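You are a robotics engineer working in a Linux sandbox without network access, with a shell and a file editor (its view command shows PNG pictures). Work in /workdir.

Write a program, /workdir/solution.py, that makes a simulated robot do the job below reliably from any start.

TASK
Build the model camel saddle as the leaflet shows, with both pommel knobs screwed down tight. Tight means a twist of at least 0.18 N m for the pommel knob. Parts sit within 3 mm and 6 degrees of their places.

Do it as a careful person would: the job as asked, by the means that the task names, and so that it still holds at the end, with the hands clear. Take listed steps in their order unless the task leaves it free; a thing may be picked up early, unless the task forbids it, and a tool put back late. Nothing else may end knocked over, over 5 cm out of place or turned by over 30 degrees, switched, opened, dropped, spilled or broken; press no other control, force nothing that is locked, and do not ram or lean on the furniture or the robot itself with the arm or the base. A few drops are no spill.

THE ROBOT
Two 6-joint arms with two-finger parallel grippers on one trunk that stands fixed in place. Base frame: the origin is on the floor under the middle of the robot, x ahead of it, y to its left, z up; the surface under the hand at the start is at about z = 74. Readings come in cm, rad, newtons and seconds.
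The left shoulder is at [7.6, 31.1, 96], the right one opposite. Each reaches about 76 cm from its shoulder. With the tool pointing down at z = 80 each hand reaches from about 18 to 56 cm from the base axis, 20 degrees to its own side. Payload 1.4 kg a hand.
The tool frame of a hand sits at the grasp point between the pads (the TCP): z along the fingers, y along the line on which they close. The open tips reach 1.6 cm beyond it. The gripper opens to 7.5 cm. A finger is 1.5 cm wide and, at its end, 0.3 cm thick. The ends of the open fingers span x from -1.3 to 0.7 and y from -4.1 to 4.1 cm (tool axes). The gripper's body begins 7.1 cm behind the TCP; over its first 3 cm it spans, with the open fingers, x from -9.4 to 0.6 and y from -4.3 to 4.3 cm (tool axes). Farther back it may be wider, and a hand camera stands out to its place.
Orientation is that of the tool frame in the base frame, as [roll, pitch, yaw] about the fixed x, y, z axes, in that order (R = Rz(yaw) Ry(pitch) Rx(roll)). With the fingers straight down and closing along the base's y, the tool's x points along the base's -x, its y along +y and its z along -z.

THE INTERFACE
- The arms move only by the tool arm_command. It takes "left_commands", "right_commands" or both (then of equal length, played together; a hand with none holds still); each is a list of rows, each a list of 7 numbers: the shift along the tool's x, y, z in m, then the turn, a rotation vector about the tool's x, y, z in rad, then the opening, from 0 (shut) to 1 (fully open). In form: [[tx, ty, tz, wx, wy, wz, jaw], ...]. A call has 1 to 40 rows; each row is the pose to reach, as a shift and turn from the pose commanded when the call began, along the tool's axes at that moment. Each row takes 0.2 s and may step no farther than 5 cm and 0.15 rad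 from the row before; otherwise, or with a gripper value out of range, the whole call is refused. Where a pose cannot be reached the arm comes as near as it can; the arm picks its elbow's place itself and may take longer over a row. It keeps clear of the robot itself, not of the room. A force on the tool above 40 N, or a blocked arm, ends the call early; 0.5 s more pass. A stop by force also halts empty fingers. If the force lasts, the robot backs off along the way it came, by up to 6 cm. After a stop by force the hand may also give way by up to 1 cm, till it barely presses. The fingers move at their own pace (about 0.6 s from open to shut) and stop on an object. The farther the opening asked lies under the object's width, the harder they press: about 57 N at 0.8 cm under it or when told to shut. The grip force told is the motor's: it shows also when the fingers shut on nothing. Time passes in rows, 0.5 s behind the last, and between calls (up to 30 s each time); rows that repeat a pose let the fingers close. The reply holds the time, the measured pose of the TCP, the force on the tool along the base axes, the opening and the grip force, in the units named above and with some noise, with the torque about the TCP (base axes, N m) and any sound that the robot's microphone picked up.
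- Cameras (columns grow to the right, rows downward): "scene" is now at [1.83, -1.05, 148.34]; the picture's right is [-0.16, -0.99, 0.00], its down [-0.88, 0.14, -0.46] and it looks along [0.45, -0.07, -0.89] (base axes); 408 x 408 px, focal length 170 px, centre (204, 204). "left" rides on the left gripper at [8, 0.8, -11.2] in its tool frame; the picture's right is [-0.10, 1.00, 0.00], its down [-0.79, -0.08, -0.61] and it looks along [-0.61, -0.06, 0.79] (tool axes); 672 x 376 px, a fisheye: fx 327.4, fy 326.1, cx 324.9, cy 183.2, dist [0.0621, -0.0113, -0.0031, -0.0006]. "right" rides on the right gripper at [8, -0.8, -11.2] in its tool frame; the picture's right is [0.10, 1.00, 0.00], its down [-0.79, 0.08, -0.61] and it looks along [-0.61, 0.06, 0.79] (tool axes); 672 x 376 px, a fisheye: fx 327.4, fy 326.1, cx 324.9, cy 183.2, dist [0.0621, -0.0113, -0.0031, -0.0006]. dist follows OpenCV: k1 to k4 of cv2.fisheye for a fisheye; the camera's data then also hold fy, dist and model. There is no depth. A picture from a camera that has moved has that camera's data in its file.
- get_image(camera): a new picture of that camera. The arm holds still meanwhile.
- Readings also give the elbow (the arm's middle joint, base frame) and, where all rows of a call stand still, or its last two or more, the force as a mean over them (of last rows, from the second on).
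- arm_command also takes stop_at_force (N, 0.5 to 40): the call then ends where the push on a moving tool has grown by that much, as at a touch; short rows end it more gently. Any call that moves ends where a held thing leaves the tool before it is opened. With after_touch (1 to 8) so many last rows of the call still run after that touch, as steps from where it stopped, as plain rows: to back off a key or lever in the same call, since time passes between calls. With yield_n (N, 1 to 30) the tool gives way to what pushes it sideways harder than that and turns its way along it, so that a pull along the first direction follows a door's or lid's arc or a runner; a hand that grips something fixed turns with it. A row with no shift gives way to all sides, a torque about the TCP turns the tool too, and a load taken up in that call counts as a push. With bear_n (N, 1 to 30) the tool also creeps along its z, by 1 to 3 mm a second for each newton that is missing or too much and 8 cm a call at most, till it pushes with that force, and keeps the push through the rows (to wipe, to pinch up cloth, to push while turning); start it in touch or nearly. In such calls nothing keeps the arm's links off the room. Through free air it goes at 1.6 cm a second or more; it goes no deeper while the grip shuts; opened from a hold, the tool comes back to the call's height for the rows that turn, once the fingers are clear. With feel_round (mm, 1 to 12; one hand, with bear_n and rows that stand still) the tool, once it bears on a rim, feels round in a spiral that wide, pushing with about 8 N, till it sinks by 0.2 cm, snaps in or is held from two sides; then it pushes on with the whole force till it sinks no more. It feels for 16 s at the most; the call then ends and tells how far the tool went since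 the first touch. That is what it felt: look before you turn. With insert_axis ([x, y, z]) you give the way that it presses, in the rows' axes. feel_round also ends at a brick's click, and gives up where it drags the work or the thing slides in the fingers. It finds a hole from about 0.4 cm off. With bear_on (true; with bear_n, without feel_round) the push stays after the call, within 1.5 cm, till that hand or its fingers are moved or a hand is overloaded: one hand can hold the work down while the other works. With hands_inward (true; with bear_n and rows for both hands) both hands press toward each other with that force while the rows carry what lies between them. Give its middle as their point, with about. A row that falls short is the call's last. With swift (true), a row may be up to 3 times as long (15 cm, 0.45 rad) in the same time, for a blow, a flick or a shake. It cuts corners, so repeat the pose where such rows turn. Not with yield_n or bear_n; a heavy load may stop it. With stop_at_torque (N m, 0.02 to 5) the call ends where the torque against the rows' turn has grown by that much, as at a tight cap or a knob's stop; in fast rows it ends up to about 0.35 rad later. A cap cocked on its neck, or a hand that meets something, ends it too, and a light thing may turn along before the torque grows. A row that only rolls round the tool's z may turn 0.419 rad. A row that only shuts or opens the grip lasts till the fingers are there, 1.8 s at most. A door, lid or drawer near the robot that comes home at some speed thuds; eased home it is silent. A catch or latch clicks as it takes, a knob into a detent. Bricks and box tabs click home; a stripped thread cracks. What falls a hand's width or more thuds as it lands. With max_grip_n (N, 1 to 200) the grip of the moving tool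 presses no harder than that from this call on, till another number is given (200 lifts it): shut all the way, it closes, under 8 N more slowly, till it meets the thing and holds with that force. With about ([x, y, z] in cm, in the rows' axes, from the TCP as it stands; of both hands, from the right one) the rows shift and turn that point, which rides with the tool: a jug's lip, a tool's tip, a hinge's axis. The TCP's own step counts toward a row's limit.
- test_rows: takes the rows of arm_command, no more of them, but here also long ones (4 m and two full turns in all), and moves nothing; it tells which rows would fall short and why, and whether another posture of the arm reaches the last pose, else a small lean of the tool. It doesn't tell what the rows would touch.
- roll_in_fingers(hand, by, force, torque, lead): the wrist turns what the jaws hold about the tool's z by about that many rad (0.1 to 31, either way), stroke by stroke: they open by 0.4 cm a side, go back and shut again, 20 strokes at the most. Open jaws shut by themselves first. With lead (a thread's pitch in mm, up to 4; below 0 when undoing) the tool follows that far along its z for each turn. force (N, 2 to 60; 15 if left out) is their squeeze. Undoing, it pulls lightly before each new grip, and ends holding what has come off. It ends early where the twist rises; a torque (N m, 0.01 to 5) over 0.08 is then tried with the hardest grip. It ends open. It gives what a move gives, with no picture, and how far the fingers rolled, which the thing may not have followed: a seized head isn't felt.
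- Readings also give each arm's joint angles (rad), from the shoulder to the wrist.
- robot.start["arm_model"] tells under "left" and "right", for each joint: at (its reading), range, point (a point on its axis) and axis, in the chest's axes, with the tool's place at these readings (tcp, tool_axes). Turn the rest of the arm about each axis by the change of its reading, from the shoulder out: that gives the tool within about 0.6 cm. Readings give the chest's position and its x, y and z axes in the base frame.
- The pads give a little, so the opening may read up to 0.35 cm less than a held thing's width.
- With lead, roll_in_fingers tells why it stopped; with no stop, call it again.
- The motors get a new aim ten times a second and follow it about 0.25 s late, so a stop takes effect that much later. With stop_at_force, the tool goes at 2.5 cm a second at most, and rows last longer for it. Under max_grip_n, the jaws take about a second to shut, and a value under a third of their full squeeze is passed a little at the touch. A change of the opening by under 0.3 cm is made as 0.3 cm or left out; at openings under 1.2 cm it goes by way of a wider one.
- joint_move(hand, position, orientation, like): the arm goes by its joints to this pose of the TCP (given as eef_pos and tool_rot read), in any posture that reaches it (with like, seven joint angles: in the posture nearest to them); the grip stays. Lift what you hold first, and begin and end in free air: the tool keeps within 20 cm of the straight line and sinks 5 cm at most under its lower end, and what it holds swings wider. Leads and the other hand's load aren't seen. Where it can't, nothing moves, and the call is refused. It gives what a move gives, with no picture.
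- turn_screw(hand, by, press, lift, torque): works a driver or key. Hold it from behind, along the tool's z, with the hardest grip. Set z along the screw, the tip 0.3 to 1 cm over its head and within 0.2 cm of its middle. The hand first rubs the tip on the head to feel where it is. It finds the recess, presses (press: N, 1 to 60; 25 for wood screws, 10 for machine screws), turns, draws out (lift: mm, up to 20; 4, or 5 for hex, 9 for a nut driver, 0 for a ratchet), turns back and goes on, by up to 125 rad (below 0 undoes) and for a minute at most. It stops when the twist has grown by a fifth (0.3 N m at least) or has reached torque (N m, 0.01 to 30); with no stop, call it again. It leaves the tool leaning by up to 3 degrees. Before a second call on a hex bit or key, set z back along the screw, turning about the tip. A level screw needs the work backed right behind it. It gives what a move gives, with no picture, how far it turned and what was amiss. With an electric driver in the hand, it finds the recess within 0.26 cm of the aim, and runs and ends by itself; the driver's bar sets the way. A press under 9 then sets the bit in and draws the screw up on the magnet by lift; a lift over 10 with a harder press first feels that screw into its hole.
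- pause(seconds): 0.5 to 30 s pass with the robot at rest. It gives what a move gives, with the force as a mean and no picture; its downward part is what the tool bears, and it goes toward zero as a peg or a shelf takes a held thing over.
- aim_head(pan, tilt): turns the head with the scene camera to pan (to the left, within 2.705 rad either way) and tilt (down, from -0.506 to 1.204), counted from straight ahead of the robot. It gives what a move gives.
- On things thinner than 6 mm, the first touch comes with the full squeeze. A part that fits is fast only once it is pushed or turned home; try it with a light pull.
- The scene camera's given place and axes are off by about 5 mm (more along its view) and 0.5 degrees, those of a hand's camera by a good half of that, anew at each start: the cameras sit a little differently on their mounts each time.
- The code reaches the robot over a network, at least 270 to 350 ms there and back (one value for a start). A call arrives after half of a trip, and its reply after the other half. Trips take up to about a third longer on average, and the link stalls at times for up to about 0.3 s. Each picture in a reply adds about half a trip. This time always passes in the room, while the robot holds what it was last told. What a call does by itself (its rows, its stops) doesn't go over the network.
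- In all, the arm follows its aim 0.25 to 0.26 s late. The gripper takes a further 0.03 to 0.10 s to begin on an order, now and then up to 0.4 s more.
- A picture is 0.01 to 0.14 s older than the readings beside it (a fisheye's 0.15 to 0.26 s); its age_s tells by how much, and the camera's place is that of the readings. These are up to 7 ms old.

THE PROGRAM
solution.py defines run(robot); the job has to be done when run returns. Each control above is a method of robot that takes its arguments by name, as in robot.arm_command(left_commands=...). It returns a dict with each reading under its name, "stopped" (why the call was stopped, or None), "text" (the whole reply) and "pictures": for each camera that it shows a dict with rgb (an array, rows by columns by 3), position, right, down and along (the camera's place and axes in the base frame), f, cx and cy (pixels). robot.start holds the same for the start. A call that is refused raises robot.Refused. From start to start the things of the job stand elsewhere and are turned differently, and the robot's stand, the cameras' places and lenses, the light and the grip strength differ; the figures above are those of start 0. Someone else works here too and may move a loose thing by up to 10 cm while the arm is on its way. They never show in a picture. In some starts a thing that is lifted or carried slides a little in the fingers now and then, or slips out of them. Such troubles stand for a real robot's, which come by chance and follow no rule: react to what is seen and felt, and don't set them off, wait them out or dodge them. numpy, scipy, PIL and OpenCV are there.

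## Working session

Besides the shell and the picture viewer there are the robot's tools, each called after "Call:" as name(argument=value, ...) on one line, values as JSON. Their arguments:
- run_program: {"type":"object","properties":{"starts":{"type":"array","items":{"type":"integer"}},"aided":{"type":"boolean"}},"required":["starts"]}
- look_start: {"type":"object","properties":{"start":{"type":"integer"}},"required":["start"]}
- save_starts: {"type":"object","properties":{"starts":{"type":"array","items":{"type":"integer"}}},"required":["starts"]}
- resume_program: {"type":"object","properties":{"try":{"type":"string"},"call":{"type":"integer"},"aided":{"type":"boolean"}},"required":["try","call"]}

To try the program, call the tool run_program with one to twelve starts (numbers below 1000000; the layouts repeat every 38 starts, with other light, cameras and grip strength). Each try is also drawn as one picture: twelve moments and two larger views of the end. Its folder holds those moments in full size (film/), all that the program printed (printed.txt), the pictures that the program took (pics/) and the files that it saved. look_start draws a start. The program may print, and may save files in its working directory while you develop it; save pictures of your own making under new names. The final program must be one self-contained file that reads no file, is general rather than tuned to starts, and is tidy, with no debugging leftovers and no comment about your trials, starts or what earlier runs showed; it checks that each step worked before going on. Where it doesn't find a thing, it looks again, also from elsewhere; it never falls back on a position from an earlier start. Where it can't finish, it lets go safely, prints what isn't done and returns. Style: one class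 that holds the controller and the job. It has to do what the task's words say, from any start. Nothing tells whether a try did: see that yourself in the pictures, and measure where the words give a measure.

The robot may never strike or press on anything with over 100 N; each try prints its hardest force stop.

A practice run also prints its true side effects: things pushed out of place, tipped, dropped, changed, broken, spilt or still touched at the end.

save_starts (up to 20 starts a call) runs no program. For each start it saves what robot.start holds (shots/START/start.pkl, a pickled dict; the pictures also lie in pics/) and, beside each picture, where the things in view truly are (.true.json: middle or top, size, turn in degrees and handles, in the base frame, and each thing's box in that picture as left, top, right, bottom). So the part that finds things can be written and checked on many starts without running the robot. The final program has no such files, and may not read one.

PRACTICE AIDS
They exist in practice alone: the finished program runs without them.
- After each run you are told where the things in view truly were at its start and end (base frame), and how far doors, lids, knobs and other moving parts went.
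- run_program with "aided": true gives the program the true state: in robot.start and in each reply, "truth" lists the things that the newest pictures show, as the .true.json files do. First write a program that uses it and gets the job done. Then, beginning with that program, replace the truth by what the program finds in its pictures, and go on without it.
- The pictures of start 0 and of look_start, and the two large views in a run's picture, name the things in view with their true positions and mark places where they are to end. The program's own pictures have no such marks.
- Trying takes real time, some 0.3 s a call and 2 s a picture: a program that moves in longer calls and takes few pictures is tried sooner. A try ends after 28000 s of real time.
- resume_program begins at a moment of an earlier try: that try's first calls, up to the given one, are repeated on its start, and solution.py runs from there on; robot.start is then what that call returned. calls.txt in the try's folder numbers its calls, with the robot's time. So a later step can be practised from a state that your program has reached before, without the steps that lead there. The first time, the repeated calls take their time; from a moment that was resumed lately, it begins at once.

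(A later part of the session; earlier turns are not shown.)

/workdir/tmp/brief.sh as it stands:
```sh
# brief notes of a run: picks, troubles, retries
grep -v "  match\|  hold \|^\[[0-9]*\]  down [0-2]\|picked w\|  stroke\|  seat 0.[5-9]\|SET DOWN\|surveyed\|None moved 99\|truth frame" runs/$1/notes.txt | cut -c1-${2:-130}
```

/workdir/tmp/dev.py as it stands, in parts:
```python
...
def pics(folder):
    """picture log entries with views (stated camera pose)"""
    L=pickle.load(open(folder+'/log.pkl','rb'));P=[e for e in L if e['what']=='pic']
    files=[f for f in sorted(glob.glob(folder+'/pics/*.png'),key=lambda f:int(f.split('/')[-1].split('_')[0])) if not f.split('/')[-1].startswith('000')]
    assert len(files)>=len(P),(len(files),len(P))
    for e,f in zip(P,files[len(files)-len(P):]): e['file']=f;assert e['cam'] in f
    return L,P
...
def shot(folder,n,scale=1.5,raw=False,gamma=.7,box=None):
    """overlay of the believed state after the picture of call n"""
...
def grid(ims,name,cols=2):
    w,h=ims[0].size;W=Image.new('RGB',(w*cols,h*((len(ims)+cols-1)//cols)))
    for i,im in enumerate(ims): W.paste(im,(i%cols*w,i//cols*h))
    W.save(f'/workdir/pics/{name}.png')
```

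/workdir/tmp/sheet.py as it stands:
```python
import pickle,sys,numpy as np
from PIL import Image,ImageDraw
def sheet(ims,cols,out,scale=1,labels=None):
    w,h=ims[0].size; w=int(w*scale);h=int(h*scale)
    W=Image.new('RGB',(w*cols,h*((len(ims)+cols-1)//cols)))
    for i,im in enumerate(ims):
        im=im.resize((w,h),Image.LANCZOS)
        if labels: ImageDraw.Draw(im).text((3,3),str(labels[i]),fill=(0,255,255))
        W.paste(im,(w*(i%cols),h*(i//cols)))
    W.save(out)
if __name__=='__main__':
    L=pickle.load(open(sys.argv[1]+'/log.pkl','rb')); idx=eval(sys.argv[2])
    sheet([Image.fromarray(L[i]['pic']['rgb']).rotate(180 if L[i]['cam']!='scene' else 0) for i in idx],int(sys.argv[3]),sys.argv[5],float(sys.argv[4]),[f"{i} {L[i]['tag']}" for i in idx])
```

Call:
run_program(starts=[426,431,432,419,425,427,435,436], aided=true)

```text
start 426: the program ran to its end; ended at 2710 s after 1243 calls; force stops 0; side effects: none; picture: runs/029_start426/film.png
truly, at the start (base frame, cm): saddle frame middle [39.6, 2.9, 75.2], turned 158.0 degrees; saddle arch middle [47.0, 31.0, 83.3], turned -73.0 degrees; side lattice middle [42.2, -27.2, 78.7], turned -99.0 degrees; pommel collar middle [18.8, 17.9, 75.5], turned 37.0 degrees; saddle arch middle [48.9, 24.9, 83.3], turned -73.0 degrees; side lattice middle [48.1, -28.2, 78.7], turned -99.0 degrees; pommel collar middle [33.8, 27.1, 75.5], turned 60.0 degrees; saddle seat middle [29.9, -24.0, 75.3], turned 118.0 degrees; pommel knob middle [58.0, -32.2, 75.5], turned -157.0 degrees; pommel knob middle [52.4, -43.4, 75.5], turned 22.0 degrees; lattice rack middle [45.1, -27.7, 75.3], turned -99.0 degrees; arch rack middle [47.9, 27.9, 75.3], turned -73.0 degrees; leaflet middle [69.3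, -4.2, 87.3], turned -90.0 degrees
truly, at the end (base frame, cm): saddle frame middle [33.1, 3.1, 75.2], turned 57.0 degrees; saddle arch middle [37.8, 10.5, 83.2], turned 57.0 degrees; side lattice middle [28.0, 6.4, 78.6], turned -123.0 degrees; pommel collar middle [28.3, -4.3, 88.9], turned 93.0 degrees; saddle arch middle [28.3, -4.2, 83.2], turned -123.0 degrees; side lattice middle [38.1, -0.2, 78.6], turned -123.0 degrees; pommel collar middle [37.8, 10.5, 88.9], turned -65.0 degrees; saddle seat middle [33.0, 3.1, 87.6], turned -123.0 degrees; pommel knob middle [37.7, 10.5, 91.9], turned 50.0 degrees; pommel knob middle [28.3, -4.2, 91.9], turned 104.0 degrees
trouble: not found: collar
trouble: not found: collar
trouble: not found: collar
trouble: the frame is not where it was
The saddle is built and both knobs are tight.

start 431: the program ran to its end; ended at 1840 s after 905 calls; force stops 0; side effects: none; picture: runs/029_start431/film.png
truly, at the start (base frame, cm): saddle frame middle [36.5, -0.5, 75.2], turned -44.0 degrees; saddle arch middle [29.4, 37.7, 83.3], turned -43.0 degrees; side lattice middle [67.5, -6.0, 78.7], turned -26.0 degrees; pommel collar middle [41.4, 27.5, 75.5], turned 174.0 degrees; saddle arch middle [34.1, 33.3, 83.3], turned -43.0 degrees; side lattice middle [70.1, -0.6, 78.7], turned -26.0 degrees; pommel collar middle [38.8, 21.7, 75.5], turned -32.0 degrees; saddle seat middle [60.0, -14.4, 75.3], turned -44.0 degrees; pommel knob middle [42.4, -18.0, 75.5], turned 111.0 degrees; pommel knob middle [50.2, 15.3, 75.5], turned -165.0 degrees; arch rack middle [31.8, 35.5, 75.3], turned -43.0 degrees; leaflet middle [61.6, 39.5, 87.3], turned -49.0 degrees
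truly, at the end (base frame, cm): saddle frame middle [36.5, 4.8, 75.2], turned -92.0 degrees; saddle arch middle [36.2, -4.0, 83.1], turned -92.0 degrees; side lattice middle [42.5, 4.6, 78.6], turned -92.0 degrees; pommel collar middle [36.7, 13.6, 88.9], turned 82.0 degrees; saddle arch middle [36.7, 13.6, 83.2], turned -92.0 degrees; side lattice middle [30.5, 4.9, 78.6], turned -92.0 degrees; pommel collar middle [36.2, -4.0, 88.9], turned -105.0 degrees; saddle seat middle [36.5, 4.8, 87.5], turned 89.0 degrees; pommel knob middle [36.2, -4.0, 91.9], turned -136.0 degrees; pommel knob middle [36.7, 13.6, 91.9], turned -143.0 degrees; clay pot middle [34.6, 72.8, 78.6], turned -45.0 degrees; arch rack middle [31.8, 35.5, 75.3], turned -43.0 degrees
The saddle is built and both knobs are tight.

start 432: the program ran to its end; ended at 2181 s after 1036 calls; force stops 0; side effects: none; picture: runs/029_start432/film.png
truly, at the start (base frame, cm): saddle frame middle [41.3, 14.8, 75.2], turned -106.0 degrees; saddle arch middle [35.5, 41.8, 83.3], turned -81.0 degrees; side lattice middle [33.7, -12.1, 78.7], turned -103.0 degrees; pommel collar middle [48.5, 38.2, 75.5], turned 128.0 degrees; saddle arch middle [36.5, 35.5, 83.3], turned -81.0 degrees; side lattice middle [39.5, -13.4, 78.7], turned -103.0 degrees; pommel collar middle [24.9, 21.3, 75.5], turned -16.0 degrees; saddle seat middle [21.1, 2.5, 75.3], turned -86.0 degrees; pommel knob middle [39.0, -29.7, 75.5], turned 85.0 degrees; pommel knob middle [65.9, -15.1, 75.5], turned -20.0 degrees; lattice rack middle [36.6, -12.7, 75.3], turned -103.0 degrees; arch rack middle [36.0, 38.6, 75.3], turned -81.0 degrees; leaflet middle [67.7, 22.6, 87.3], turned -92.0 degrees
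truly, at the end (base frame, cm): saddle frame middle [41.3, 14.7, 75.2], turned -105.0 degrees; saddle arch middle [43.6, 23.2, 83.2], turned -105.0 degrees; side lattice middle [47.2, 13.2, 78.6], turned -105.0 degrees; pommel collar middle [43.6, 23.2, 88.9], turned 26.0 degrees; saddle arch middle [39.0, 6.3, 83.2], turned -105.0 degrees; side lattice middle [35.5, 16.4, 78.6], turned -105.0 degrees; pommel collar middle [38.9, 6.3, 88.9], turned 122.0 degrees; saddle seat middle [41.3, 14.8, 87.5], turned -106.0 degrees; pommel knob middle [39.0, 6.3, 91.9], turned -76.0 degrees; pommel knob middle [43.6, 23.2, 91.9], turned -157.0 degrees; arch rack middle [36.0, 38.6, 75.3], turned -81.0 degrees
The saddle is built and both knobs are tight.

start 419: the program ran to its end; ended at 1832 s after 876 calls; force stops 0; side effects: none; picture: runs/029_start419/film.png
truly, at the start (base frame, cm): saddle frame middle [31.5, 4.6, 75.2], turned -169.0 degrees; saddle arch middle [48.8, 35.7, 83.3], turned -79.0 degrees; side lattice middle [43.1, -20.1, 78.7], turned -94.0 degrees; pommel collar middle [49.6, 8.1, 75.5], turned 131.0 degrees; saddle arch middle [50.0, 29.4, 83.3], turned -79.0 degrees; side lattice middle [49.1, -20.6, 78.7], turned -94.0 degrees; pommel collar middle [29.4, 19.9, 75.5], turned 116.0 degrees; saddle seat middle [28.2, -22.5, 75.3], turned 110.0 degrees; pommel knob middle [47.5, -42.7, 75.5], turned -19.0 degrees; pommel knob middle [48.9, -33.1, 75.5], turned 100.0 degrees; arch rack middle [49.4, 32.6, 75.3], turned -79.0 degrees; lattice rack middle [46.1, -20.4, 75.3], turned -94.0 degrees
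truly, at the end (base frame, cm): saddle frame middle [30.9, 2.7, 75.2], turned -104.0 degrees; saddle arch middle [33.0, 11.2, 83.2], turned 75.0 degrees; side lattice middle [25.1, 4.2, 78.6], turned -105.0 degrees; saddle arch middle [28.7, -5.7, 83.2], turned -104.0 degrees; side lattice middle [36.7, 1.2, 78.6], turned -104.0 degrees; pommel collar middle [33.1, 11.3, 88.9], turned -35.0 degrees; saddle seat middle [30.9, 2.8, 87.5], turned 75.0 degrees; pommel knob middle [33.0, 11.2, 91.9], turned 52.0 degrees; pommel knob middle [28.7, -5.7, 91.9], turned -110.0 degrees
The saddle is built and both knobs are tight.

start 425: the program ran to its end; ended at 2071 s after 1013 calls; force stops 0; side effects: none; picture: runs/029_start425/film.png
truly, at the start (base frame, cm): saddle frame middle [38.4, 21.0, 75.2], turned 0.0 degrees; saddle arch middle [41.7, 41.8, 83.3], turned -99.0 degrees; side lattice middle [41.7, -6.0, 78.7], turned -99.0 degrees; pommel collar middle [21.4, 23.5, 75.5], turned -38.0 degrees; saddle arch middle [40.8, 35.5, 83.3], turned -99.0 degrees; side lattice middle [47.6, -7.0, 78.7], turned -99.0 degrees; pommel collar middle [22.4, 42.5, 75.5], turned -48.0 degrees; saddle seat middle [23.7, -12.2, 75.3], turned -76.0 degrees; pommel knob middle [48.8, -22.0, 75.5], turned -75.0 degrees; pommel knob middle [69.7, -5.2, 75.5], turned -4.0 degrees; arch rack middle [41.3, 38.7, 75.3], turned -99.0 degrees; lattice rack middle [44.7, -6.5, 75.3], turned -99.0 degrees; leaflet middle [71.5, 24.4, 87.3], turned -90.0 degrees
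truly, at the end (base frame, cm): saddle frame middle [34.2, 11.7, 75.2], turned -120.0 degrees; saddle arch middle [38.6, 19.3, 83.2], turned -120.0 degrees; side lattice middle [29.0, 14.7, 78.6], turned -120.0 degrees; pommel collar middle [29.8, 4.1, 88.9], turned -22.0 degrees; saddle arch middle [29.8, 4.1, 83.2], turned 60.0 degrees; side lattice middle [39.4, 8.7, 78.6], turned -120.0 degrees; pommel collar middle [38.5, 19.3, 88.9], turned 123.0 degrees; saddle seat middle [34.2, 11.7, 87.5], turned -120.0 degrees; pommel knob middle [29.8, 4.1, 91.9], turned 69.0 degrees; pommel knob middle [38.6, 19.3, 91.9], turned -169.0 degrees; arch rack middle [41.3, 38.7, 75.3], turned -99.0 degrees
trouble: the knob is not where it was
trouble: the arm was stopped: a pose is out of reach
The saddle is built and both knobs are tight.

start 427: the program ran to its end; ended at 1920 s after 929 calls; force stops 0; side effects: none; picture: runs/029_start427/film.png
truly, at the start (base frame, cm): saddle frame middle [47.7, 18.4, 75.2], turned -167.0 degrees; saddle arch middle [48.0, 46.6, 83.3], turned -105.0 degrees; side lattice middle [56.4, -8.0, 78.7], turned -107.0 degrees; pommel collar middle [34.3, 46.5, 75.5], turned 165.0 degrees; saddle arch middle [46.4, 40.5, 83.3], turned -105.0 degrees; side lattice middle [62.1, -9.7, 78.7], turned -107.0 degrees; pommel collar middle [31.4, 38.3, 75.5], turned 5.0 degrees; saddle seat middle [40.8, -25.5, 75.3], turned -114.0 degrees; pommel knob middle [51.5, -23.5, 75.5], turned 30.0 degrees; pommel knob middle [45.2, 4.0, 75.5], turned -9.0 degrees; arch rack middle [47.2, 43.5, 75.3], turned -105.0 degrees
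truly, at the end (base frame, cm): saddle frame middle [33.9, 0.4, 75.2], turned 89.0 degrees; saddle arch middle [33.8, -8.4, 83.2], turned 89.0 degrees; side lattice middle [27.9, 0.5, 78.6], turned -91.0 degrees; pommel collar middle [33.8, -8.4, 88.9], turned 50.0 degrees; saddle arch middle [34.0, 9.2, 83.1], turned 89.0 degrees; side lattice middle [39.9, 0.4, 78.6], turned -91.0 degrees; pommel collar middle [34.0, 9.2, 88.9], turned -110.0 degrees; saddle seat middle [33.9, 0.4, 87.5], turned -91.0 degrees; pommel knob middle [33.8, -8.4, 91.9], turned 168.0 degrees; pommel knob middle [34.0, 9.2, 91.9], turned 75.0 degrees; arch rack middle [47.2, 43.5, 75.3], turned -105.0 degrees
The saddle is built and both knobs are tight.

start 435: the program ran to its end; ended at 1740 s after 781 calls; force stops 0; side effects: none; picture: runs/029_start435/film.png
truly, at the start (base frame, cm): saddle frame middle [38.9, 14.2, 75.2], turned 27.0 degrees; saddle arch middle [45.0, 43.3, 83.3], turned -96.0 degrees; side lattice middle [48.0, -9.5, 78.7], turned -90.0 degrees; pommel collar middle [30.8, 43.1, 75.5], turned 110.0 degrees; saddle arch middle [44.3, 36.9, 83.3], turned -96.0 degrees; side lattice middle [54.0, -9.5, 78.7], turned -90.0 degrees; pommel collar middle [22.1, 45.4, 75.5], turned 69.0 degrees; saddle seat middle [29.3, -16.2, 75.3], turned -102.0 degrees; pommel knob middle [39.7, -7.4, 75.5], turned 160.0 degrees; pommel knob middle [59.8, -10.6, 75.5], turned 153.0 degrees; arch rack middle [44.6, 40.1, 75.3], turned -96.0 degrees; lattice rack middle [51.0, -9.5, 75.3], turned -90.0 degrees
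truly, at the end (base frame, cm): saddle frame middle [31.6, 15.4, 75.2], turned -90.0 degrees; saddle arch middle [31.5, 24.2, 83.2], turned 90.0 degrees; side lattice middle [25.6, 15.3, 78.6], turned -90.0 degrees; pommel collar middle [31.5, 24.2, 88.9], turned -2.0 degrees; saddle arch middle [31.6, 6.6, 83.2], turned 90.0 degrees; side lattice middle [37.6, 15.4, 78.6], turned -90.0 degrees; pommel collar middle [22.1, 45.4, 75.5], turned 69.0 degrees; saddle seat middle [31.5, 15.4, 87.6], turned -90.0 degrees; pommel knob middle [39.7, -7.4, 75.5], turned 160.0 degrees; pommel knob middle [59.8, -10.6, 75.5], turned 153.0 degrees; arch rack middle [44.6, 40.1, 75.3], turned -96.0 degrees
trouble: the collar is not where it was
trouble: not found: collar
trouble: the collar is not where it was
trouble: the collar is not where it was
trouble: not found: collar
trouble: not found: collar
trouble: not found: collar
trouble: not found: collar
trouble: the collar is not where it was
not done: fit the collar, fit the knob, fit the knob

start 436: the program ran to its end; ended at 1903 s after 932 calls; force stops 0; side effects: none; picture: runs/029_start436/film.png
truly, at the start (base frame, cm): saddle frame middle [52.8, 10.2, 75.2], turned -86.0 degrees; saddle arch middle [51.4, 41.1, 83.3], turned -67.0 degrees; side lattice middle [50.2, -14.0, 78.7], turned -95.0 degrees; pommel collar middle [38.4, 13.4, 75.5], turned -71.0 degrees; saddle arch middle [53.8, 35.1, 83.3], turned -67.0 degrees; side lattice middle [56.2, -14.5, 78.7], turned -95.0 degrees; pommel collar middle [28.0, 20.8, 75.5], turned -19.0 degrees; saddle seat middle [34.4, -17.9, 75.3], turned -117.0 degrees; pommel knob middle [67.8, 3.0, 75.5], turned 45.0 degrees; pommel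 knob middle [55.4, -26.7, 75.5], turned 177.0 degrees; arch rack middle [52.6, 38.1, 75.3], turned -67.0 degrees; lattice rack middle [53.2, -14.2, 75.3], turned -95.0 degrees
truly, at the end (base frame, cm): saddle frame middle [33.9, -3.6, 75.2], turned -106.0 degrees; saddle arch middle [36.2, 4.9, 83.2], turned -106.0 degrees; side lattice middle [28.1, -2.0, 78.6], turned -105.0 degrees; pommel collar middle [36.2, 5.0, 88.9], turned 26.0 degrees; saddle arch middle [31.6, -12.0, 83.2], turned -106.0 degrees; side lattice middle [39.7, -5.2, 78.6], turned -105.0 degrees; pommel collar middle [31.5, -12.0, 88.9], turned -55.0 degrees; saddle seat middle [33.9, -3.5, 87.5], turned -106.0 degrees; pommel knob middle [36.2, 4.9, 91.9], turned 135.0 degrees; pommel knob middle [31.6, -12.0, 91.9], turned 33.0 degrees
The saddle is built and both knobs are tight.
```

```bash
cd /workdir && for s in 426 425 435; do echo "== $s"; bash tmp/brief.sh 029_start$s 140 | grep -v "calib\|PICK . side\|PICK . arch"; done; for s in 431 432 419 427 436; do echo "== $s"; bash tmp/brief.sh 029_start$s 140 | grep -v "calib\|PICK\|moved 99"; done
```

```text
== 426
[26] found knob [ 52.9 -43.5] right moved 99 err 0.5
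[30] found collar [33.9 27. ] left moved 99 err 0.2
[38] found knob [ 58.5 -32.2] right moved 99 err 0.5
[110] TROUBLE survey:1259 < survey:2001
[206] TROUBLE survey:1259 < survey:2001
[287] TROUBLE survey:1259 < survey:2001
[327] found collar [19.  17.8] right moved 99 err 0.2
[327] PICK r frame [40.  3.] at [0. 6.] pitch 0 yaw 180 cost 1.3
[333] TROUBLE look:1116 < approach:1409 < reach_round:1436 < pick:1451 < pick:1986
[337] found frame [40.4  9.2] right moved 6.4 err 0.3
[337] PICK l frame [40.  9.] at [-3. -6.] pitch 0 yaw 180 cost 1.9
[389]  down 4 more; miss [0.16 0.02 0.03] [ 0.02 -0.13  0.13] 
[412]  down 4 more; miss [0.02 0.01 0.08] [-0.13 -0.03  0.04] true-believed [ 0.07  0.07 -0.01] yaw -0.0 tilt 1/0.1
[440]  down 4 more; miss [-0.08  0.02 -0.2 ] [0.14 0.04 0.1 ] 
[485]  down 3 more; miss [0.09 0.07 0.02] [ 0.04 -0.06  0.05] 
[550] PICK r seat [ 30. -24.] at [ 3. -0.] pitch 10 yaw 180 cost 1.0
[573]  down 3 more; miss [ 0.06 -0.09  0.03] [-0.05 -0.09 -0.08] 
[596] PICK l collar [34. 27.] at [0. 0.] pitch 0 yaw 0 cost 0.9
[634] PICK r collar [19. 18.] at [0. 0.] pitch 0 yaw 0 cost 3.0
[657]  down 3 more; miss [-0.02 -0.04 -0.14] [-0.14  0.18 -0.03] 
[674]   hold* collar 0.80 0.78 n18 c2 [-0.28 -0.01  0.3  -0.02  0.   -0.  ] true-believed [ 0.21  0.09 -0.41] yaw 0.0 tilt 0/0.2
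[679] PICK r knob [ 53. -43.] at [0. 0.] pitch 0 yaw 68 cost 0.6
[924] PICK r knob [ 58. -32.] at [0. 0.] pitch 0 yaw -113 cost 1.1
[952] PICK l knob [ 24. -12.] at [0. 0.] pitch 0 yaw -135 cost 0.4
[977]  down 4 more; miss [ 0.03 -0.06  0.07] [-0.16  0.08 -0.02] 
[999]  down 3 more; miss [-0.09 -0.07 -0.01] [-0.05 -0.02  0.01] true-believed [-0.13 -0.06 -0.11] yaw 0.0 tilt 0/0.1
[1090]  down 3 more; miss [ 0.03 -0.07  0.04] [ 0.05 -0.19 -0.06] 
== 425
[27] found knob [ 48.4 -21.7] right moved 99 err 0.5
[38] found collar [22.2 42.7] left moved 99 err 0.3
[69] found collar [21.3 23.7] right moved 99 err 0.3
[82] found knob [69.9 -4.8] right moved 99 err 0.4
[82] PICK l frame [38. 21.] at [0. 6.] pitch 0 yaw 0 cost 1.2
[150]  down 4 more; miss [-0.15  0.02 -0.28] [ 0.17  0.34 -0.07] true-believed [ 0.01 -0.06 -0.04] yaw 0.1 tilt 2/0.4
[276] PICK l seat [ 23. -12.] at [ 3. -0.] pitch 0 yaw 180 cost 1.1
[318] PICK l collar [22. 43.] at [0. 0.] pitch 0 yaw 68 cost 0.8
[359]  down 4 more; miss [0.15 0.05 0.1 ] [-0.04 -0.2   0.13] true-believed [-0.01 -0.04  0.  ] yaw -0.0 tilt 0/0.2
[363]   hold* collar 0.80 0.74 n5 c0 [-0.01 -0.02 -0.17 -0.   -0.   -0.  ] true-believed [-0.01 -0.01  0.25] yaw -0.0 tilt 0/0.1
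[366] PICK l collar [21. 24.] at [0. 0.] pitch 20 yaw 45 cost 1.4
[407] PICK r knob [ 49. -22.] at [0. 0.] pitch 0 yaw 0 cost 1.9
[415] TROUBLE look:1116 < approach:1409 < reach_round:1436 < pick:1451 < pick:1986 < fetch:1830
[422] found knob [ 39.2 -23.6] right moved 9.6 err 0.3
[422] PICK r knob [ 39. -24.] at [0. 0.] pitch 0 yaw 0 cost 1.9
[443]  down 4 more; miss [-0.    0.1   0.08] [-0.13 -0.02  0.12] 
[481]  down 4 more; miss [-0.04 -0.1  -0.01] [-0.1   0.06  0.14] 
[489] TROUBLE send:949 < send:1945 < screw:1666 < insert:1518 < insert:2023 < deliver:1557
[725] PICK r knob [69. -5.] at [0. 0.] pitch 55 yaw 23 cost 2.7
[756] PICK l knob [28. -7.] at [0. 0.] pitch 0 yaw -113 cost 0.6
== 435
[26] found knob [21.7 44.3] left moved 99 err 54.7
[26] found collar [30.6 42.5] left moved 99 err 0.6
[41] found knob [39.6 -8. ] right moved 99 err 0.6
[78] found collar [ 59.9 -10.6] right moved 99 err 61.1
[78] PICK l frame [39. 14.] at [ 0. -6.] pitch 0 yaw 0 cost 1.2
[100]  down 3 more; miss [ 0.03 -0.09  0.03] [-0.24  0.02 -0.12] 
[266] PICK l seat [ 29. -17.] at [ 3. -0.] pitch 10 yaw 180 cost 1.1
[286]  down 3 more; miss [0.08 0.01 0.01] [0.13 0.02 0.1 ] 
[310] PICK l collar [31. 43.] at [0. 0.] pitch 0 yaw 23 cost 0.6
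[351] PICK r collar [ 60. -11.] at [0. 0.] pitch 30 yaw 22 cost 1.7
[357] TROUBLE look:1116 < approach:1401 < reach_round:1436 < pick:1451 < pick:1986 < fetch:1830
[371] TROUBLE survey:1259 < survey:2001
[407] found collar [ 59.8 -10.5] right moved 0.5 err 46.8
[407] PICK r collar [ 60. -11.] at [0. 0.] pitch 30 yaw 22 cost 2.5
[410] TROUBLE look:1116 < approach:1401 < reach_round:1436 < pick:1451 < pick:1986 < fetch:1830
[415] found collar [ 60.1 -10.7] right moved 0.3 err 47.1
[415] PICK r collar [ 60. -11.] at [-0.8  0. ] pitch 49 yaw 0 cost 3.2
[418] TROUBLE look:1116 < approach:1401 < reach_round:1436 < pick:1451 < pick:1986 < fetch:1830
[429] TROUBLE survey:1259 < survey:2001
[521] TROUBLE survey:1259 < survey:2001
[623] TROUBLE survey:1259 < survey:2001
[716] TROUBLE survey:1259 < survey:2001
[775] found collar [ 59.7 -10.6] right moved 0.4 err 46.8
[775] PICK r collar [ 60. -11.] at [-0.8  0. ] pitch 49 yaw 0 cost 3.4
[778] TROUBLE look:1116 < approach:1401 < reach_round:1436 < pick:1451 < pick:1986 < fetch:1830
== 431
[140]  down 3 more; miss [-0.03 -0.08  0.  ] [ 0.   -0.07 -0.09] true-believed [-0.12  0.07 -0.03] yaw 0.1 tilt 0/0.1
[161]  down 3 more; miss [0.07 0.   0.03] [ 0.02 -0.17  0.09] true-believed [ 0.09 -0.01 -0.06] yaw -0.1 tilt 0/0.2
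[168] INSERT tries 2 true-believed [-0.12  0.07 -0.03] yaw 0.1 tilt 0/0.1
[243]  down 3 more; miss [-0.04 -0.01  0.03] [-0.1  -0.13 -0.26] true-believed [0.02 0.12 0.  ] yaw -0.7 tilt 0/0.2
[274]  down 4 more; miss [-0.2  -0.06 -0.08] [0.01 0.36 0.12] 
[297]  down 3 more; miss [-0.01  0.06  0.23] [ 0.15 -0.06  0.15] true-believed [-0.04  0.02 -0.12] yaw -0.2 tilt 0/0.2
[660]   hold* knob 0.54 0.51 n21 c0 [-0.06 -0.02  0.36 -0.   -0.   -0.  ] true-believed [ 0.09  0.08 -0.18] yaw -0.0 tilt 1/0.1
[732]  down 4 more; miss [ 0.06  0.13 -0.05] [ 0.   -0.09  0.  ] 
[822]  down 3 more; miss [ 0.   -0.09 -0.08] [-0.15  0.07 -0.03] 
== 432
[132]  down 4 more; miss [-0.07 -0.11  0.15] [-0.37  0.28 -0.01] 
[143] found seat [25.3  3. ] None moved 4.3 err 0.3
[184]  down 4 more; miss [0.09 0.04 0.03] [-0.12 -0.08 -0.01] true-believed [ 0.    0.07 -0.07] yaw 0.0 tilt 0/0.1
[302]  down 3 more; miss [-0.07  0.01  0.07] [-0.19  0.05 -0.2 ] true-believed [-0.03 -0.01 -0.04] yaw 0.2 tilt 0/0.2
[326] INSERT tries 2 true-believed [-0.03 -0.01 -0.04] yaw 0.2 tilt 0/0.2
[385]  down 4 more; miss [-0.31  0.1  -0.07] [0.16 0.39 0.02] 
[409]  down 4 more; miss [ 0.08 -0.04  0.07] [-0.15 -0.08  0.13] true-believed [ 0.   -0.09  0.03] yaw -0.0 tilt 0/0.2
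[753]  down 4 more; miss [ 0.17 -0.12  0.11] [-0.07 -0.47 -0.  ] 
[787]  down 3 more; miss [ 0.01  0.1  -0.12] [ 0.14  0.06 -0.03] 
[840]  down 3 more; miss [-0.01  0.09 -0.04] [-0.21  0.1   0.11] 
== 419
[53]  down 3 more; miss [ 0.01 -0.03  0.03] [-0.17 -0.12 -0.11] 
[182]  down 3 more; miss [ 0.03 -0.01 -0.07] [-0.04 -0.06 -0.1 ] true-believed [ 0.14 -0.03 -0.11] yaw 0.1 tilt 0/0.1
[266]  down 4 more; miss [0.04 0.04 0.11] [ 0.02 -0.23 -0.06] true-believed [ 0.16 -0.01 -0.09] yaw 0.1 tilt 1/0.2
[312]   hold* collar 0.79 0.77 n15 c1 [ 0.14  0.15 -0.06 -0.   -0.    0.  ] true-believed [-0.03  0.    0.09] yaw -0.0 tilt 0/0.1
== 427
[54]   hold* frame 0.65 0.61 n262 c1 [-0.09 -0.   -0.46  0.16 -0.55 -0.1 ] true-believed [ 0.17  0.06 -0.05] yaw 0.7 tilt 2/1.5
[121] INSERT tries 2 true-believed [ 0.05  0.03 -0.06] yaw -0.0 tilt 1/0.3
[140]  down 3 more; miss [0.05 0.07 0.03] [ 0.17 -0.26  0.05] 
[285]  down 4 more; miss [ 0.1  -0.28  0.18] [-0.5  -0.3  -0.03] true-believed [ 0.28  0.   -0.33] yaw 0.0 tilt 1/0.6
[287]   hold* seat 0.83 0.77 n270 c6 [-0.05 -0.01 -0.31  0.04  6.86  0.24] true-believed [ 0.13 -0.05 -0.18] yaw 0.4 tilt 7/8.1
[289]   hold* seat 0.79 0.71 n274 c17 [-0.32  0.01 -0.56  0.04 12.53 -0.2 ] true-believed [ 0.29 -0.01 -0.09] yaw 0.3 tilt 11/11.6
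[291]   hold* seat 0.74 0.70 n285 c25 [-0.07  0.06 -0.78  0.13 14.13  0.08] true-believed [-0.05 -0.11  0.06] yaw 0.0 tilt 11/11.3
[317] INSERT tries 2 true-believed [ 0.28  0.   -0.33] yaw 0.0 tilt 1/0.6
[520]  down 3 more; miss [ 0.12 -0.    0.03] [ 0.02 -0.16  0.06] 
[799]  down 3 more; miss [-0.06 -0.06 -0.01] [ 0.01 -0.23 -0.08] 
== 436
[36] found knob [ 55.5 -26.2] right moved 1.6 err 0.5
[62] found knob [67.5  3.3] left moved 4.4 err 0.4
[230]  down 3 more; miss [-0.05 -0.07 -0.03] [-0.2   0.13  0.06] 
[254]  down 4 more; miss [ 0.15 -0.21  0.35] [-0.59 -0.38 -0.19] true-believed [-0.03  0.   -0.13] yaw 0.2 tilt 0/0.7
[280] INSERT tries 2 true-believed [-0.03  0.   -0.13] yaw 0.2 tilt 0/0.7
[298]   hold* seat 0.75 0.69 n357 c9 [-0.49  0.01 -1.33  0.08  0.28  0.2 ] true-believed [ 0.04  0.12 -0.22] yaw -1.1 tilt 0/0.5
[312]   hold* seat 0.79 0.71 n276 c9 [-0.39  0.01 -0.28  0.21  8.68 -0.2 ] true-believed [ 0.35  0.07 -0.2 ] yaw -0.1 tilt 9/8.6
[419]  down 3 more; miss [-0.08  0.04 -0.04] [ 0.12  0.03 -0.19] 
```

```bash
cd /workdir && awk -F'[][]' '$2>=236 && $2<=325' runs/029_start436/notes.txt | sed 's/cam \[[^]]*\]//; s/icerack[^ ]*//; s/rchrack[^ ]*//; s/knob:[^ ]*//g; s/collar:[^ ]*//g; s/true-believed/tb/' | cut -c1-125 | grep -v "match.*d0.[01]"; python3 - <<'E'
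exec(open('tmp/dev.py').read())
f='runs/029_start436'
L,P=pics(f)
for e in L:
    if e['what']=='send' and 236<e['n']<325: print(e['n'],int(e['touch']),round(e['goal'][2,3],2),(e['read']-e['goal'])[:3,3],end=' | ')
grid([shot(f,n,1.1) for n in (236,254,256,298)],'a',2)
E
```

```text
[236]   hold arch 0.57 0.51 n169 c3 [ 0.49  0.3  -0.02  1.23 -2.07 -0.18] tb [-0.13  0.01 -0.11] yaw -0.6 tilt 5/3.8
[238]   hold arch 0.65 0.58 n177 c3 [ 0.52  0.33  0.    1.35 -2.22 -0.28] tb [-0.08 -0.03 -0.04] yaw -0.2 tilt 2/1.4
[240]   hold arch 0.63 0.57 n174 c3 [ 0.52  0.32  0.    1.34 -2.2  -0.33] tb [-0.09 -0.   -0.11] yaw 0.3 tilt 2/1.2
[242]   hold arch 0.65 0.61 n176 c3 [ 0.52  0.32  0.    1.34 -2.18 -0.29] tb [-0.06 -0.03 -0.13] yaw 0.1 tilt 1/0.2
[244]   hold arch 0.64 0.59 n176 c3 [ 0.52  0.32  0.    1.34 -2.21 -0.33] tb [-0.01 -0.04 -0.14] yaw -0.0 tilt 1/0.2
[246]   hold arch 0.64 0.60 n180 c3 [ 0.52  0.32  0.    1.33 -2.18 -0.34] tb [-0.06 -0.04 -0.15] yaw -0.1 tilt 1/0.7
[254]  down 4 more; miss [ 0.15 -0.21  0.35] [-0.59 -0.38 -0.19] tb [-0.03  0.   -0.13] yaw 0.2 tilt 0/0.7
[256]   hold arch 0.63 0.60 n180 c5 [ 0.6   0.4   0.01  1.67 -2.54 -0.35] tb [-0.03  0.01 -0.11] yaw -0.0 tilt 1/1.0
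[259]   hold arch 0.63 0.59 n170 c4 [ 0.59  0.35 -0.01  1.45 -2.46 -0.17] tb [-0.01  0.05 -0.18] yaw -0.4 tilt 1/0.5
[261]   hold arch 0.65 0.59 n175 c4 [ 0.6   0.36 -0.    1.49 -2.53 -0.26] tb [-0.07 -0.04 -0.12] yaw 0.2 tilt 1/0.5
[263]   hold arch 0.65 0.60 n177 c4 [ 0.6   0.36  0.    1.5  -2.53 -0.26] tb [-0.1  -0.02 -0.18] yaw -0.1 tilt 1/0.2
[265]   hold arch 0.66 0.61 n179 c4 [ 0.59  0.36 -0.    1.49 -2.49 -0.23] tb [-0.01 -0.   -0.14] yaw -0.1 tilt 0/0.6
[267]   hold arch 0.64 0.60 n178 c4 [ 0.59  0.36 -0.    1.49 -2.47 -0.32] tb [-0.05 -0.01 -0.13] yaw 0.1 tilt 1/0.6
[269]   hold arch 0.64 0.58 n178 c5 [ 0.63  0.39  0.01  1.64 -2.66 -0.32] tb [-0.01 -0.01 -0.16] yaw -0.1 tilt 1/0.3
[273]  down 2 more; miss [ 0.05 -0.02 -0.07] [-0.06 -0.19  0.07] tb [-0.07 -0.03 -0.2 ] yaw -0.1 tilt 1/0.2
[275]   hold arch 0.64 0.58 n176 c5 [ 0.64  0.39  0.02  1.64 -2.74 -0.25] tb [-0.05 -0.02 -0.16] yaw 0.2 tilt 1/0.1
[277]   hold arch 0.62 0.57 n177 c5 [ 0.63  0.39  0.02  1.63 -2.69 -0.24] tb [-0.05 -0.02 -0.06] yaw 0.2 tilt 1/0.4
[280]   seat 0.67 dz 0.02
[280] INSERT tries 2 tb [-0.03  0.   -0.13] yaw 0.2 tilt 0/0.7
[280] PICK r seat [ 36. -32.] at [-3.  0.] pitch 10 yaw 0 cost 1.0
[295]  down 0 more; miss [-0.04 -0.01  0.02] [-0.43  0.01 -0.19] 
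[298]   hold* seat 0.75 0.69 n357 c9 [-0.49  0.01 -1.33  0.08  0.28  0.2 ] tb [ 0.04  0.12 -0.22] yaw -1.1 tilt 0/0.5
[298]  picked w 5.35 error [-0.17  0.38 -0.17 -2.46 -3.14  3.98]
[300]   match r  frame:0.72/0.71n263d0.3   0.1s
[300]   hold seat 0.75 0.69 n333 c0 [-0.03 -0.01  0.02  0.    0.12  0.02] tb [ 0.4   0.12 -0.35] yaw 0.5 tilt 1/0.7
[302]   hold seat 0.74 0.68 n329 c0 [-0.03  0.    0.02  0.07  0.07 -0.  ] tb [ 0.33  0.08 -0.34] yaw 0.2 tilt 1/0.5
[304]   hold seat 0.74 0.67 n326 c0 [-0.03  0.    0.02  0.07  0.09  0.03] tb [ 0.36  0.03 -0.3 ] yaw -0.1 tilt 0/0.1
[306]   hold seat 0.74 0.68 n325 c0 [-0.02  0.    0.02  0.08  0.06 -0.02] tb [ 0.35  0.04 -0.3 ] yaw -0.2 tilt 0/0.1
[308]   hold seat 0.75 0.69 n324 c1 [-0.04  0.    0.03  0.12  0.15 -0.03] tb [ 0.34 -0.02 -0.34] yaw -0.0 tilt 0/0.2
[310]   hold seat 0.74 0.68 n324 c1 [-0.04  0.01  0.02  0.18  0.25 -0.06] tb [ 0.38  0.05 -0.27] yaw -0.1 tilt 0/0.2
[310]  down 0 more; miss [0.05 0.02 0.1 ] [-0.15 -0.09  0.05] tb [ 0.38  0.05 -0.27] yaw -0.1 tilt 0/0.2
[312]   hold* seat 0.79 0.71 n276 c9 [-0.39  0.01 -0.28  0.21  8.68 -0.2 ] tb [ 0.35  0.07 -0.2 ] yaw -0.1 tilt 9/8.6
[314]   hold seat 0.82 0.72 n255 c1 [-0.03  0.01 -0.02  0.15  0.55  0.07] tb [ 0.36 -0.04 -0.12] yaw -0.0 tilt 0/0.6
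[317]   seat 0.78 dz 0.05
[317] PICK l collar [38. 14.] at [0. 0.] pitch 0 yaw -23 cost 1.0
[323]   match l  frame:0.71/0.65n539d0.3    0.2s
237 0 92.44 [-0.18  0.12 -0.49] | 239 0 92.19 [-0.1   0.19 -0.66] | 241 0 91.5 [-0.06  0.05  0.16] | 243 0 91.05 [ 0.01  0.1  -0.1 ] | 245 0 90.69 [ 0.17 -0.23  0.17] | 247 0 90.68 [-0.06  0.09 -0.15] | 249 0 90.66 [ 0.09 -0.19 -0.04] | 251 0 90.69 [-0.01  0.14 -0.09] | 253 0 90.69 [ 0.12 -0.2   0.34] | 255 1 89.06 [ 0.12 -0.18  1.4 ] | 257 0 92.43 [ 0.09 -0.03  0.03] | 258 0 98.37 [ 0.05 -0.1  -0.11] | 260 0 92.41 [-0.08  0.08 -0.03] | 262 0 92.14 [ 0.03 -0.07  0.02] | 264 0 91.45 [ 0.02 -0.16  0.18] | 266 0 91.01 [ 0.13 -0.09  0.08] | 268 0 90.64 [ 0.11 -0.07 -0.23] | 270 0 90.62 [ 0.07 -0.03 -0.25] | 272 0 90.65 [ 0.04 -0.04 -0.06] | 274 1 89.06 [-0.01 -0.03  0.06] | 276 1 88.24 [0.06 0.03 0.67] | 278 1 88.91 [ 0.07 -0.06  0.06] | 279 0 93.18 [ 0.19 -0.15  0.41] | 281 1 100.98 [0.   0.02 0.05] | 283 0 100.81 [ 0.07 -0.25 -0.07] | 284 0 85.19 [ 0.02 -0.07 -0.07] | 286 0 79.05 [0.01 0.08 0.03] | 288 0 78.45 [0.08 0.09 0.05] | 290 0 77.17 [-0.02  0.01 -0.11] | 292 0 76.34 [-0.16 -0.05 -0.09] | 294 0 75.8 [ 0.   -0.03 -0.02] | 296 1 75.78 [ 0.08  0.01 -0.04] | 297 0 78.96 [-0.04  0.04 -0.07] | 299 0 101.72 [ 0.02 -0.08 -0.32] | 301 0 95.74 [-0.11  0.08 -0.03] | 303 0 95.07 [-0.    0.03  0.08] | 305 0 94.33 [ 0.04 -0.04 -0.26] | 307 0 93.89 [ 0.    0.09 -0.07] | 309 0 93.54 [0.06 0.02 0.1 ] | 311 1 91.94 [-0.01 -0.16  0.45] | 313 1 88.7 [-0.02 -0.01  0.82] | 315 1 89.52 [-0.01 -0.01 -0.24] | 316 0 93.49 [ 0.01  0.09 -0.06] | 318 1 100.74 [-0.03  0.03 -0.03] | 320 0 100.81 [ 0.05 -0.01 -0.15] | 322 0 85.16 [-0.15 -0.03 -0.21] | 324 0 79.44 [ 0.07 -0.06  0.05] | 
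```

View /workdir/pics/a.png

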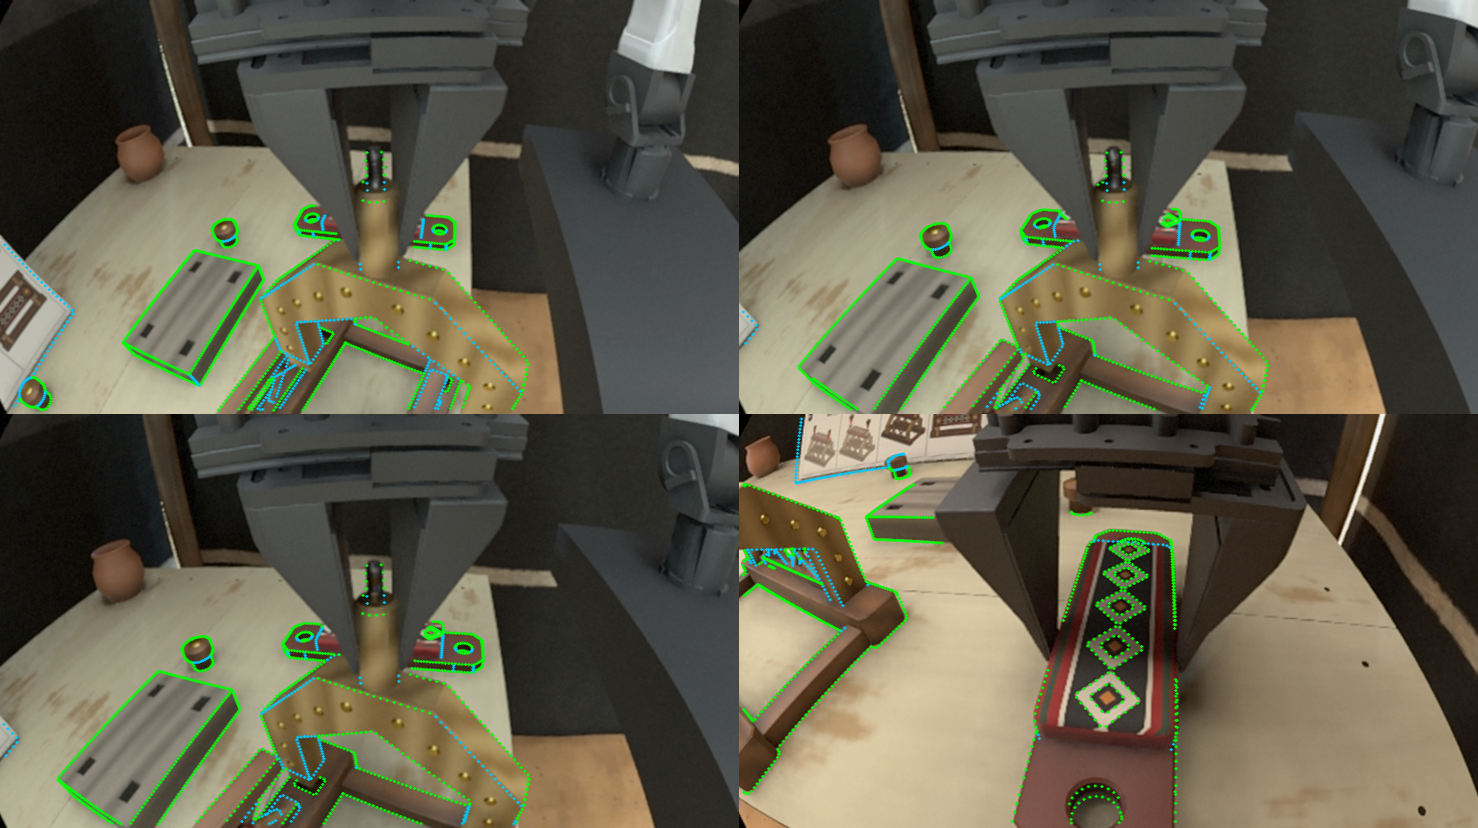

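```bash
cd /workdir && awk -F'[][]' '$2>=270 && $2<=317' runs/029_start427/notes.txt | sed 's/cam \[[^]]*\]//; s/icerack[^ ]*//; s/rchrack[^ ]*//; s/knob:[^ ]*//g; s/collar:[^ ]*//g; s/true-believed/tb/' | cut -c1-125 | grep -v "match.*d0.[0]"; python3 - <<'E'
exec(open('tmp/dev.py').read())
f='runs/029_start427'
grid([shot(f,n,1.3) for n in (271,285)]+[shot('runs/029_start436',n,1.3) for n in (300,310)],'a',2)
E
```

```text
[271]   hold seat 0.77 0.75 n247 c9 [0.1  0.   0.02 0.04 0.13 0.71] tb [ 0.41  0.03 -0.33] yaw -0.1 tilt 2/0.4
[273]   hold seat 0.78 0.77 n245 c10 [ 0.09  0.    0.03 -0.02  0.21  0.81] tb [ 0.42 -0.02 -0.3 ] yaw -0.0 tilt 2/0.2
[275]   hold seat 0.78 0.77 n244 c9 [ 0.07  0.    0.04 -0.    0.27  0.79] tb [ 0.41 -0.01 -0.34] yaw 0.2 tilt 2/0.2
[277]   hold seat 0.78 0.77 n245 c9 [0.08 0.   0.04 0.   0.26 0.78] tb [ 0.3  -0.03 -0.26] yaw 0.0 tilt 1/0.4
[285]  down 4 more; miss [ 0.1  -0.28  0.18] [-0.5  -0.3  -0.03] tb [ 0.28  0.   -0.33] yaw 0.0 tilt 1/0.6
[287]   hold* seat 0.83 0.77 n270 c6 [-0.05 -0.01 -0.31  0.04  6.86  0.24] tb [ 0.13 -0.05 -0.18] yaw 0.4 tilt 7/8.1
[289]   match r  frame:0.56/0.46n245d0.1   0.1s
[289]   hold* seat 0.79 0.71 n274 c17 [-0.32  0.01 -0.56  0.04 12.53 -0.2 ] tb [ 0.29 -0.01 -0.09] yaw 0.3 tilt 11/11.6
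[291]   hold* seat 0.74 0.70 n285 c25 [-0.07  0.06 -0.78  0.13 14.13  0.08] tb [-0.05 -0.11  0.06] yaw 0.0 tilt 11/11.3
[295]   match r  frame:0.78/0.74n161d0.2  0.1s
[295]   hold seat 0.76 0.73 n276 c0 [-0.02  0.01 -0.01  0.05  0.32  0.12] tb [ 0.12 -0.14 -0.08] yaw 0.0 tilt 0/0.3
[297]   hold seat 0.72 0.70 n281 c0 [-0.02 -0.   -0.01  0.    0.33  0.13] tb [ 0.15 -0.04 -0.01] yaw -1.0 tilt 0/0.3
[299]   match r  frame:0.74/0.72n65d0.1  0.1s
[299]   hold seat 0.74 0.72 n279 c0 [-0.01 -0.   -0.01 -0.01  0.31  0.12] tb [ 0.04 -0.06 -0.03] yaw -0.4 tilt 0/0.2
[301]   hold seat 0.74 0.71 n273 c0 [-0.01  0.01 -0.01  0.03  0.3   0.12] tb [ 0.05 -0.06  0.04] yaw -0.8 tilt 0/0.1
[303]   hold seat 0.74 0.70 n271 c0 [-0.01  0.01 -0.01  0.05  0.3   0.12] tb [-0.   -0.05  0.  ] yaw -0.6 tilt 0/0.0
[305]   hold seat 0.74 0.68 n271 c0 [-0.01  0.01 -0.01  0.08  0.29  0.16] tb [ 0.01 -0.09  0.03] yaw -0.5 tilt 0/0.3
[309]  down 2 more; miss [ 0.03 -0.   -0.13] [ 0.09 -0.06  0.11] tb [ 0.1  -0.07  0.05] yaw -0.1 tilt 0/0.1
[311]   hold seat 0.73 0.65 n254 c0 [ 0.    0.01 -0.02  0.11  0.23  0.03] tb [ 0.05 -0.13 -0.  ] yaw 0.2 tilt 0/0.4
[313]   hold seat 0.70 0.64 n200 c1 [-0.03 -0.01 -0.01  0.14  0.45 -0.  ] tb [ 0.02 -0.1   0.08] yaw 0.1 tilt 0/0.1
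[317]   match r  frame:0.76/0.70n486d0.1  0.1s
[317]   seat 0.79 dz 0.02
[317] INSERT tries 2 tb [ 0.28  0.   -0.33] yaw 0.0 tilt 1/0.6
[317] PICK l collar [32. 38.] at [0. 0.] pitch 0 yaw 23 cost 0.6
```

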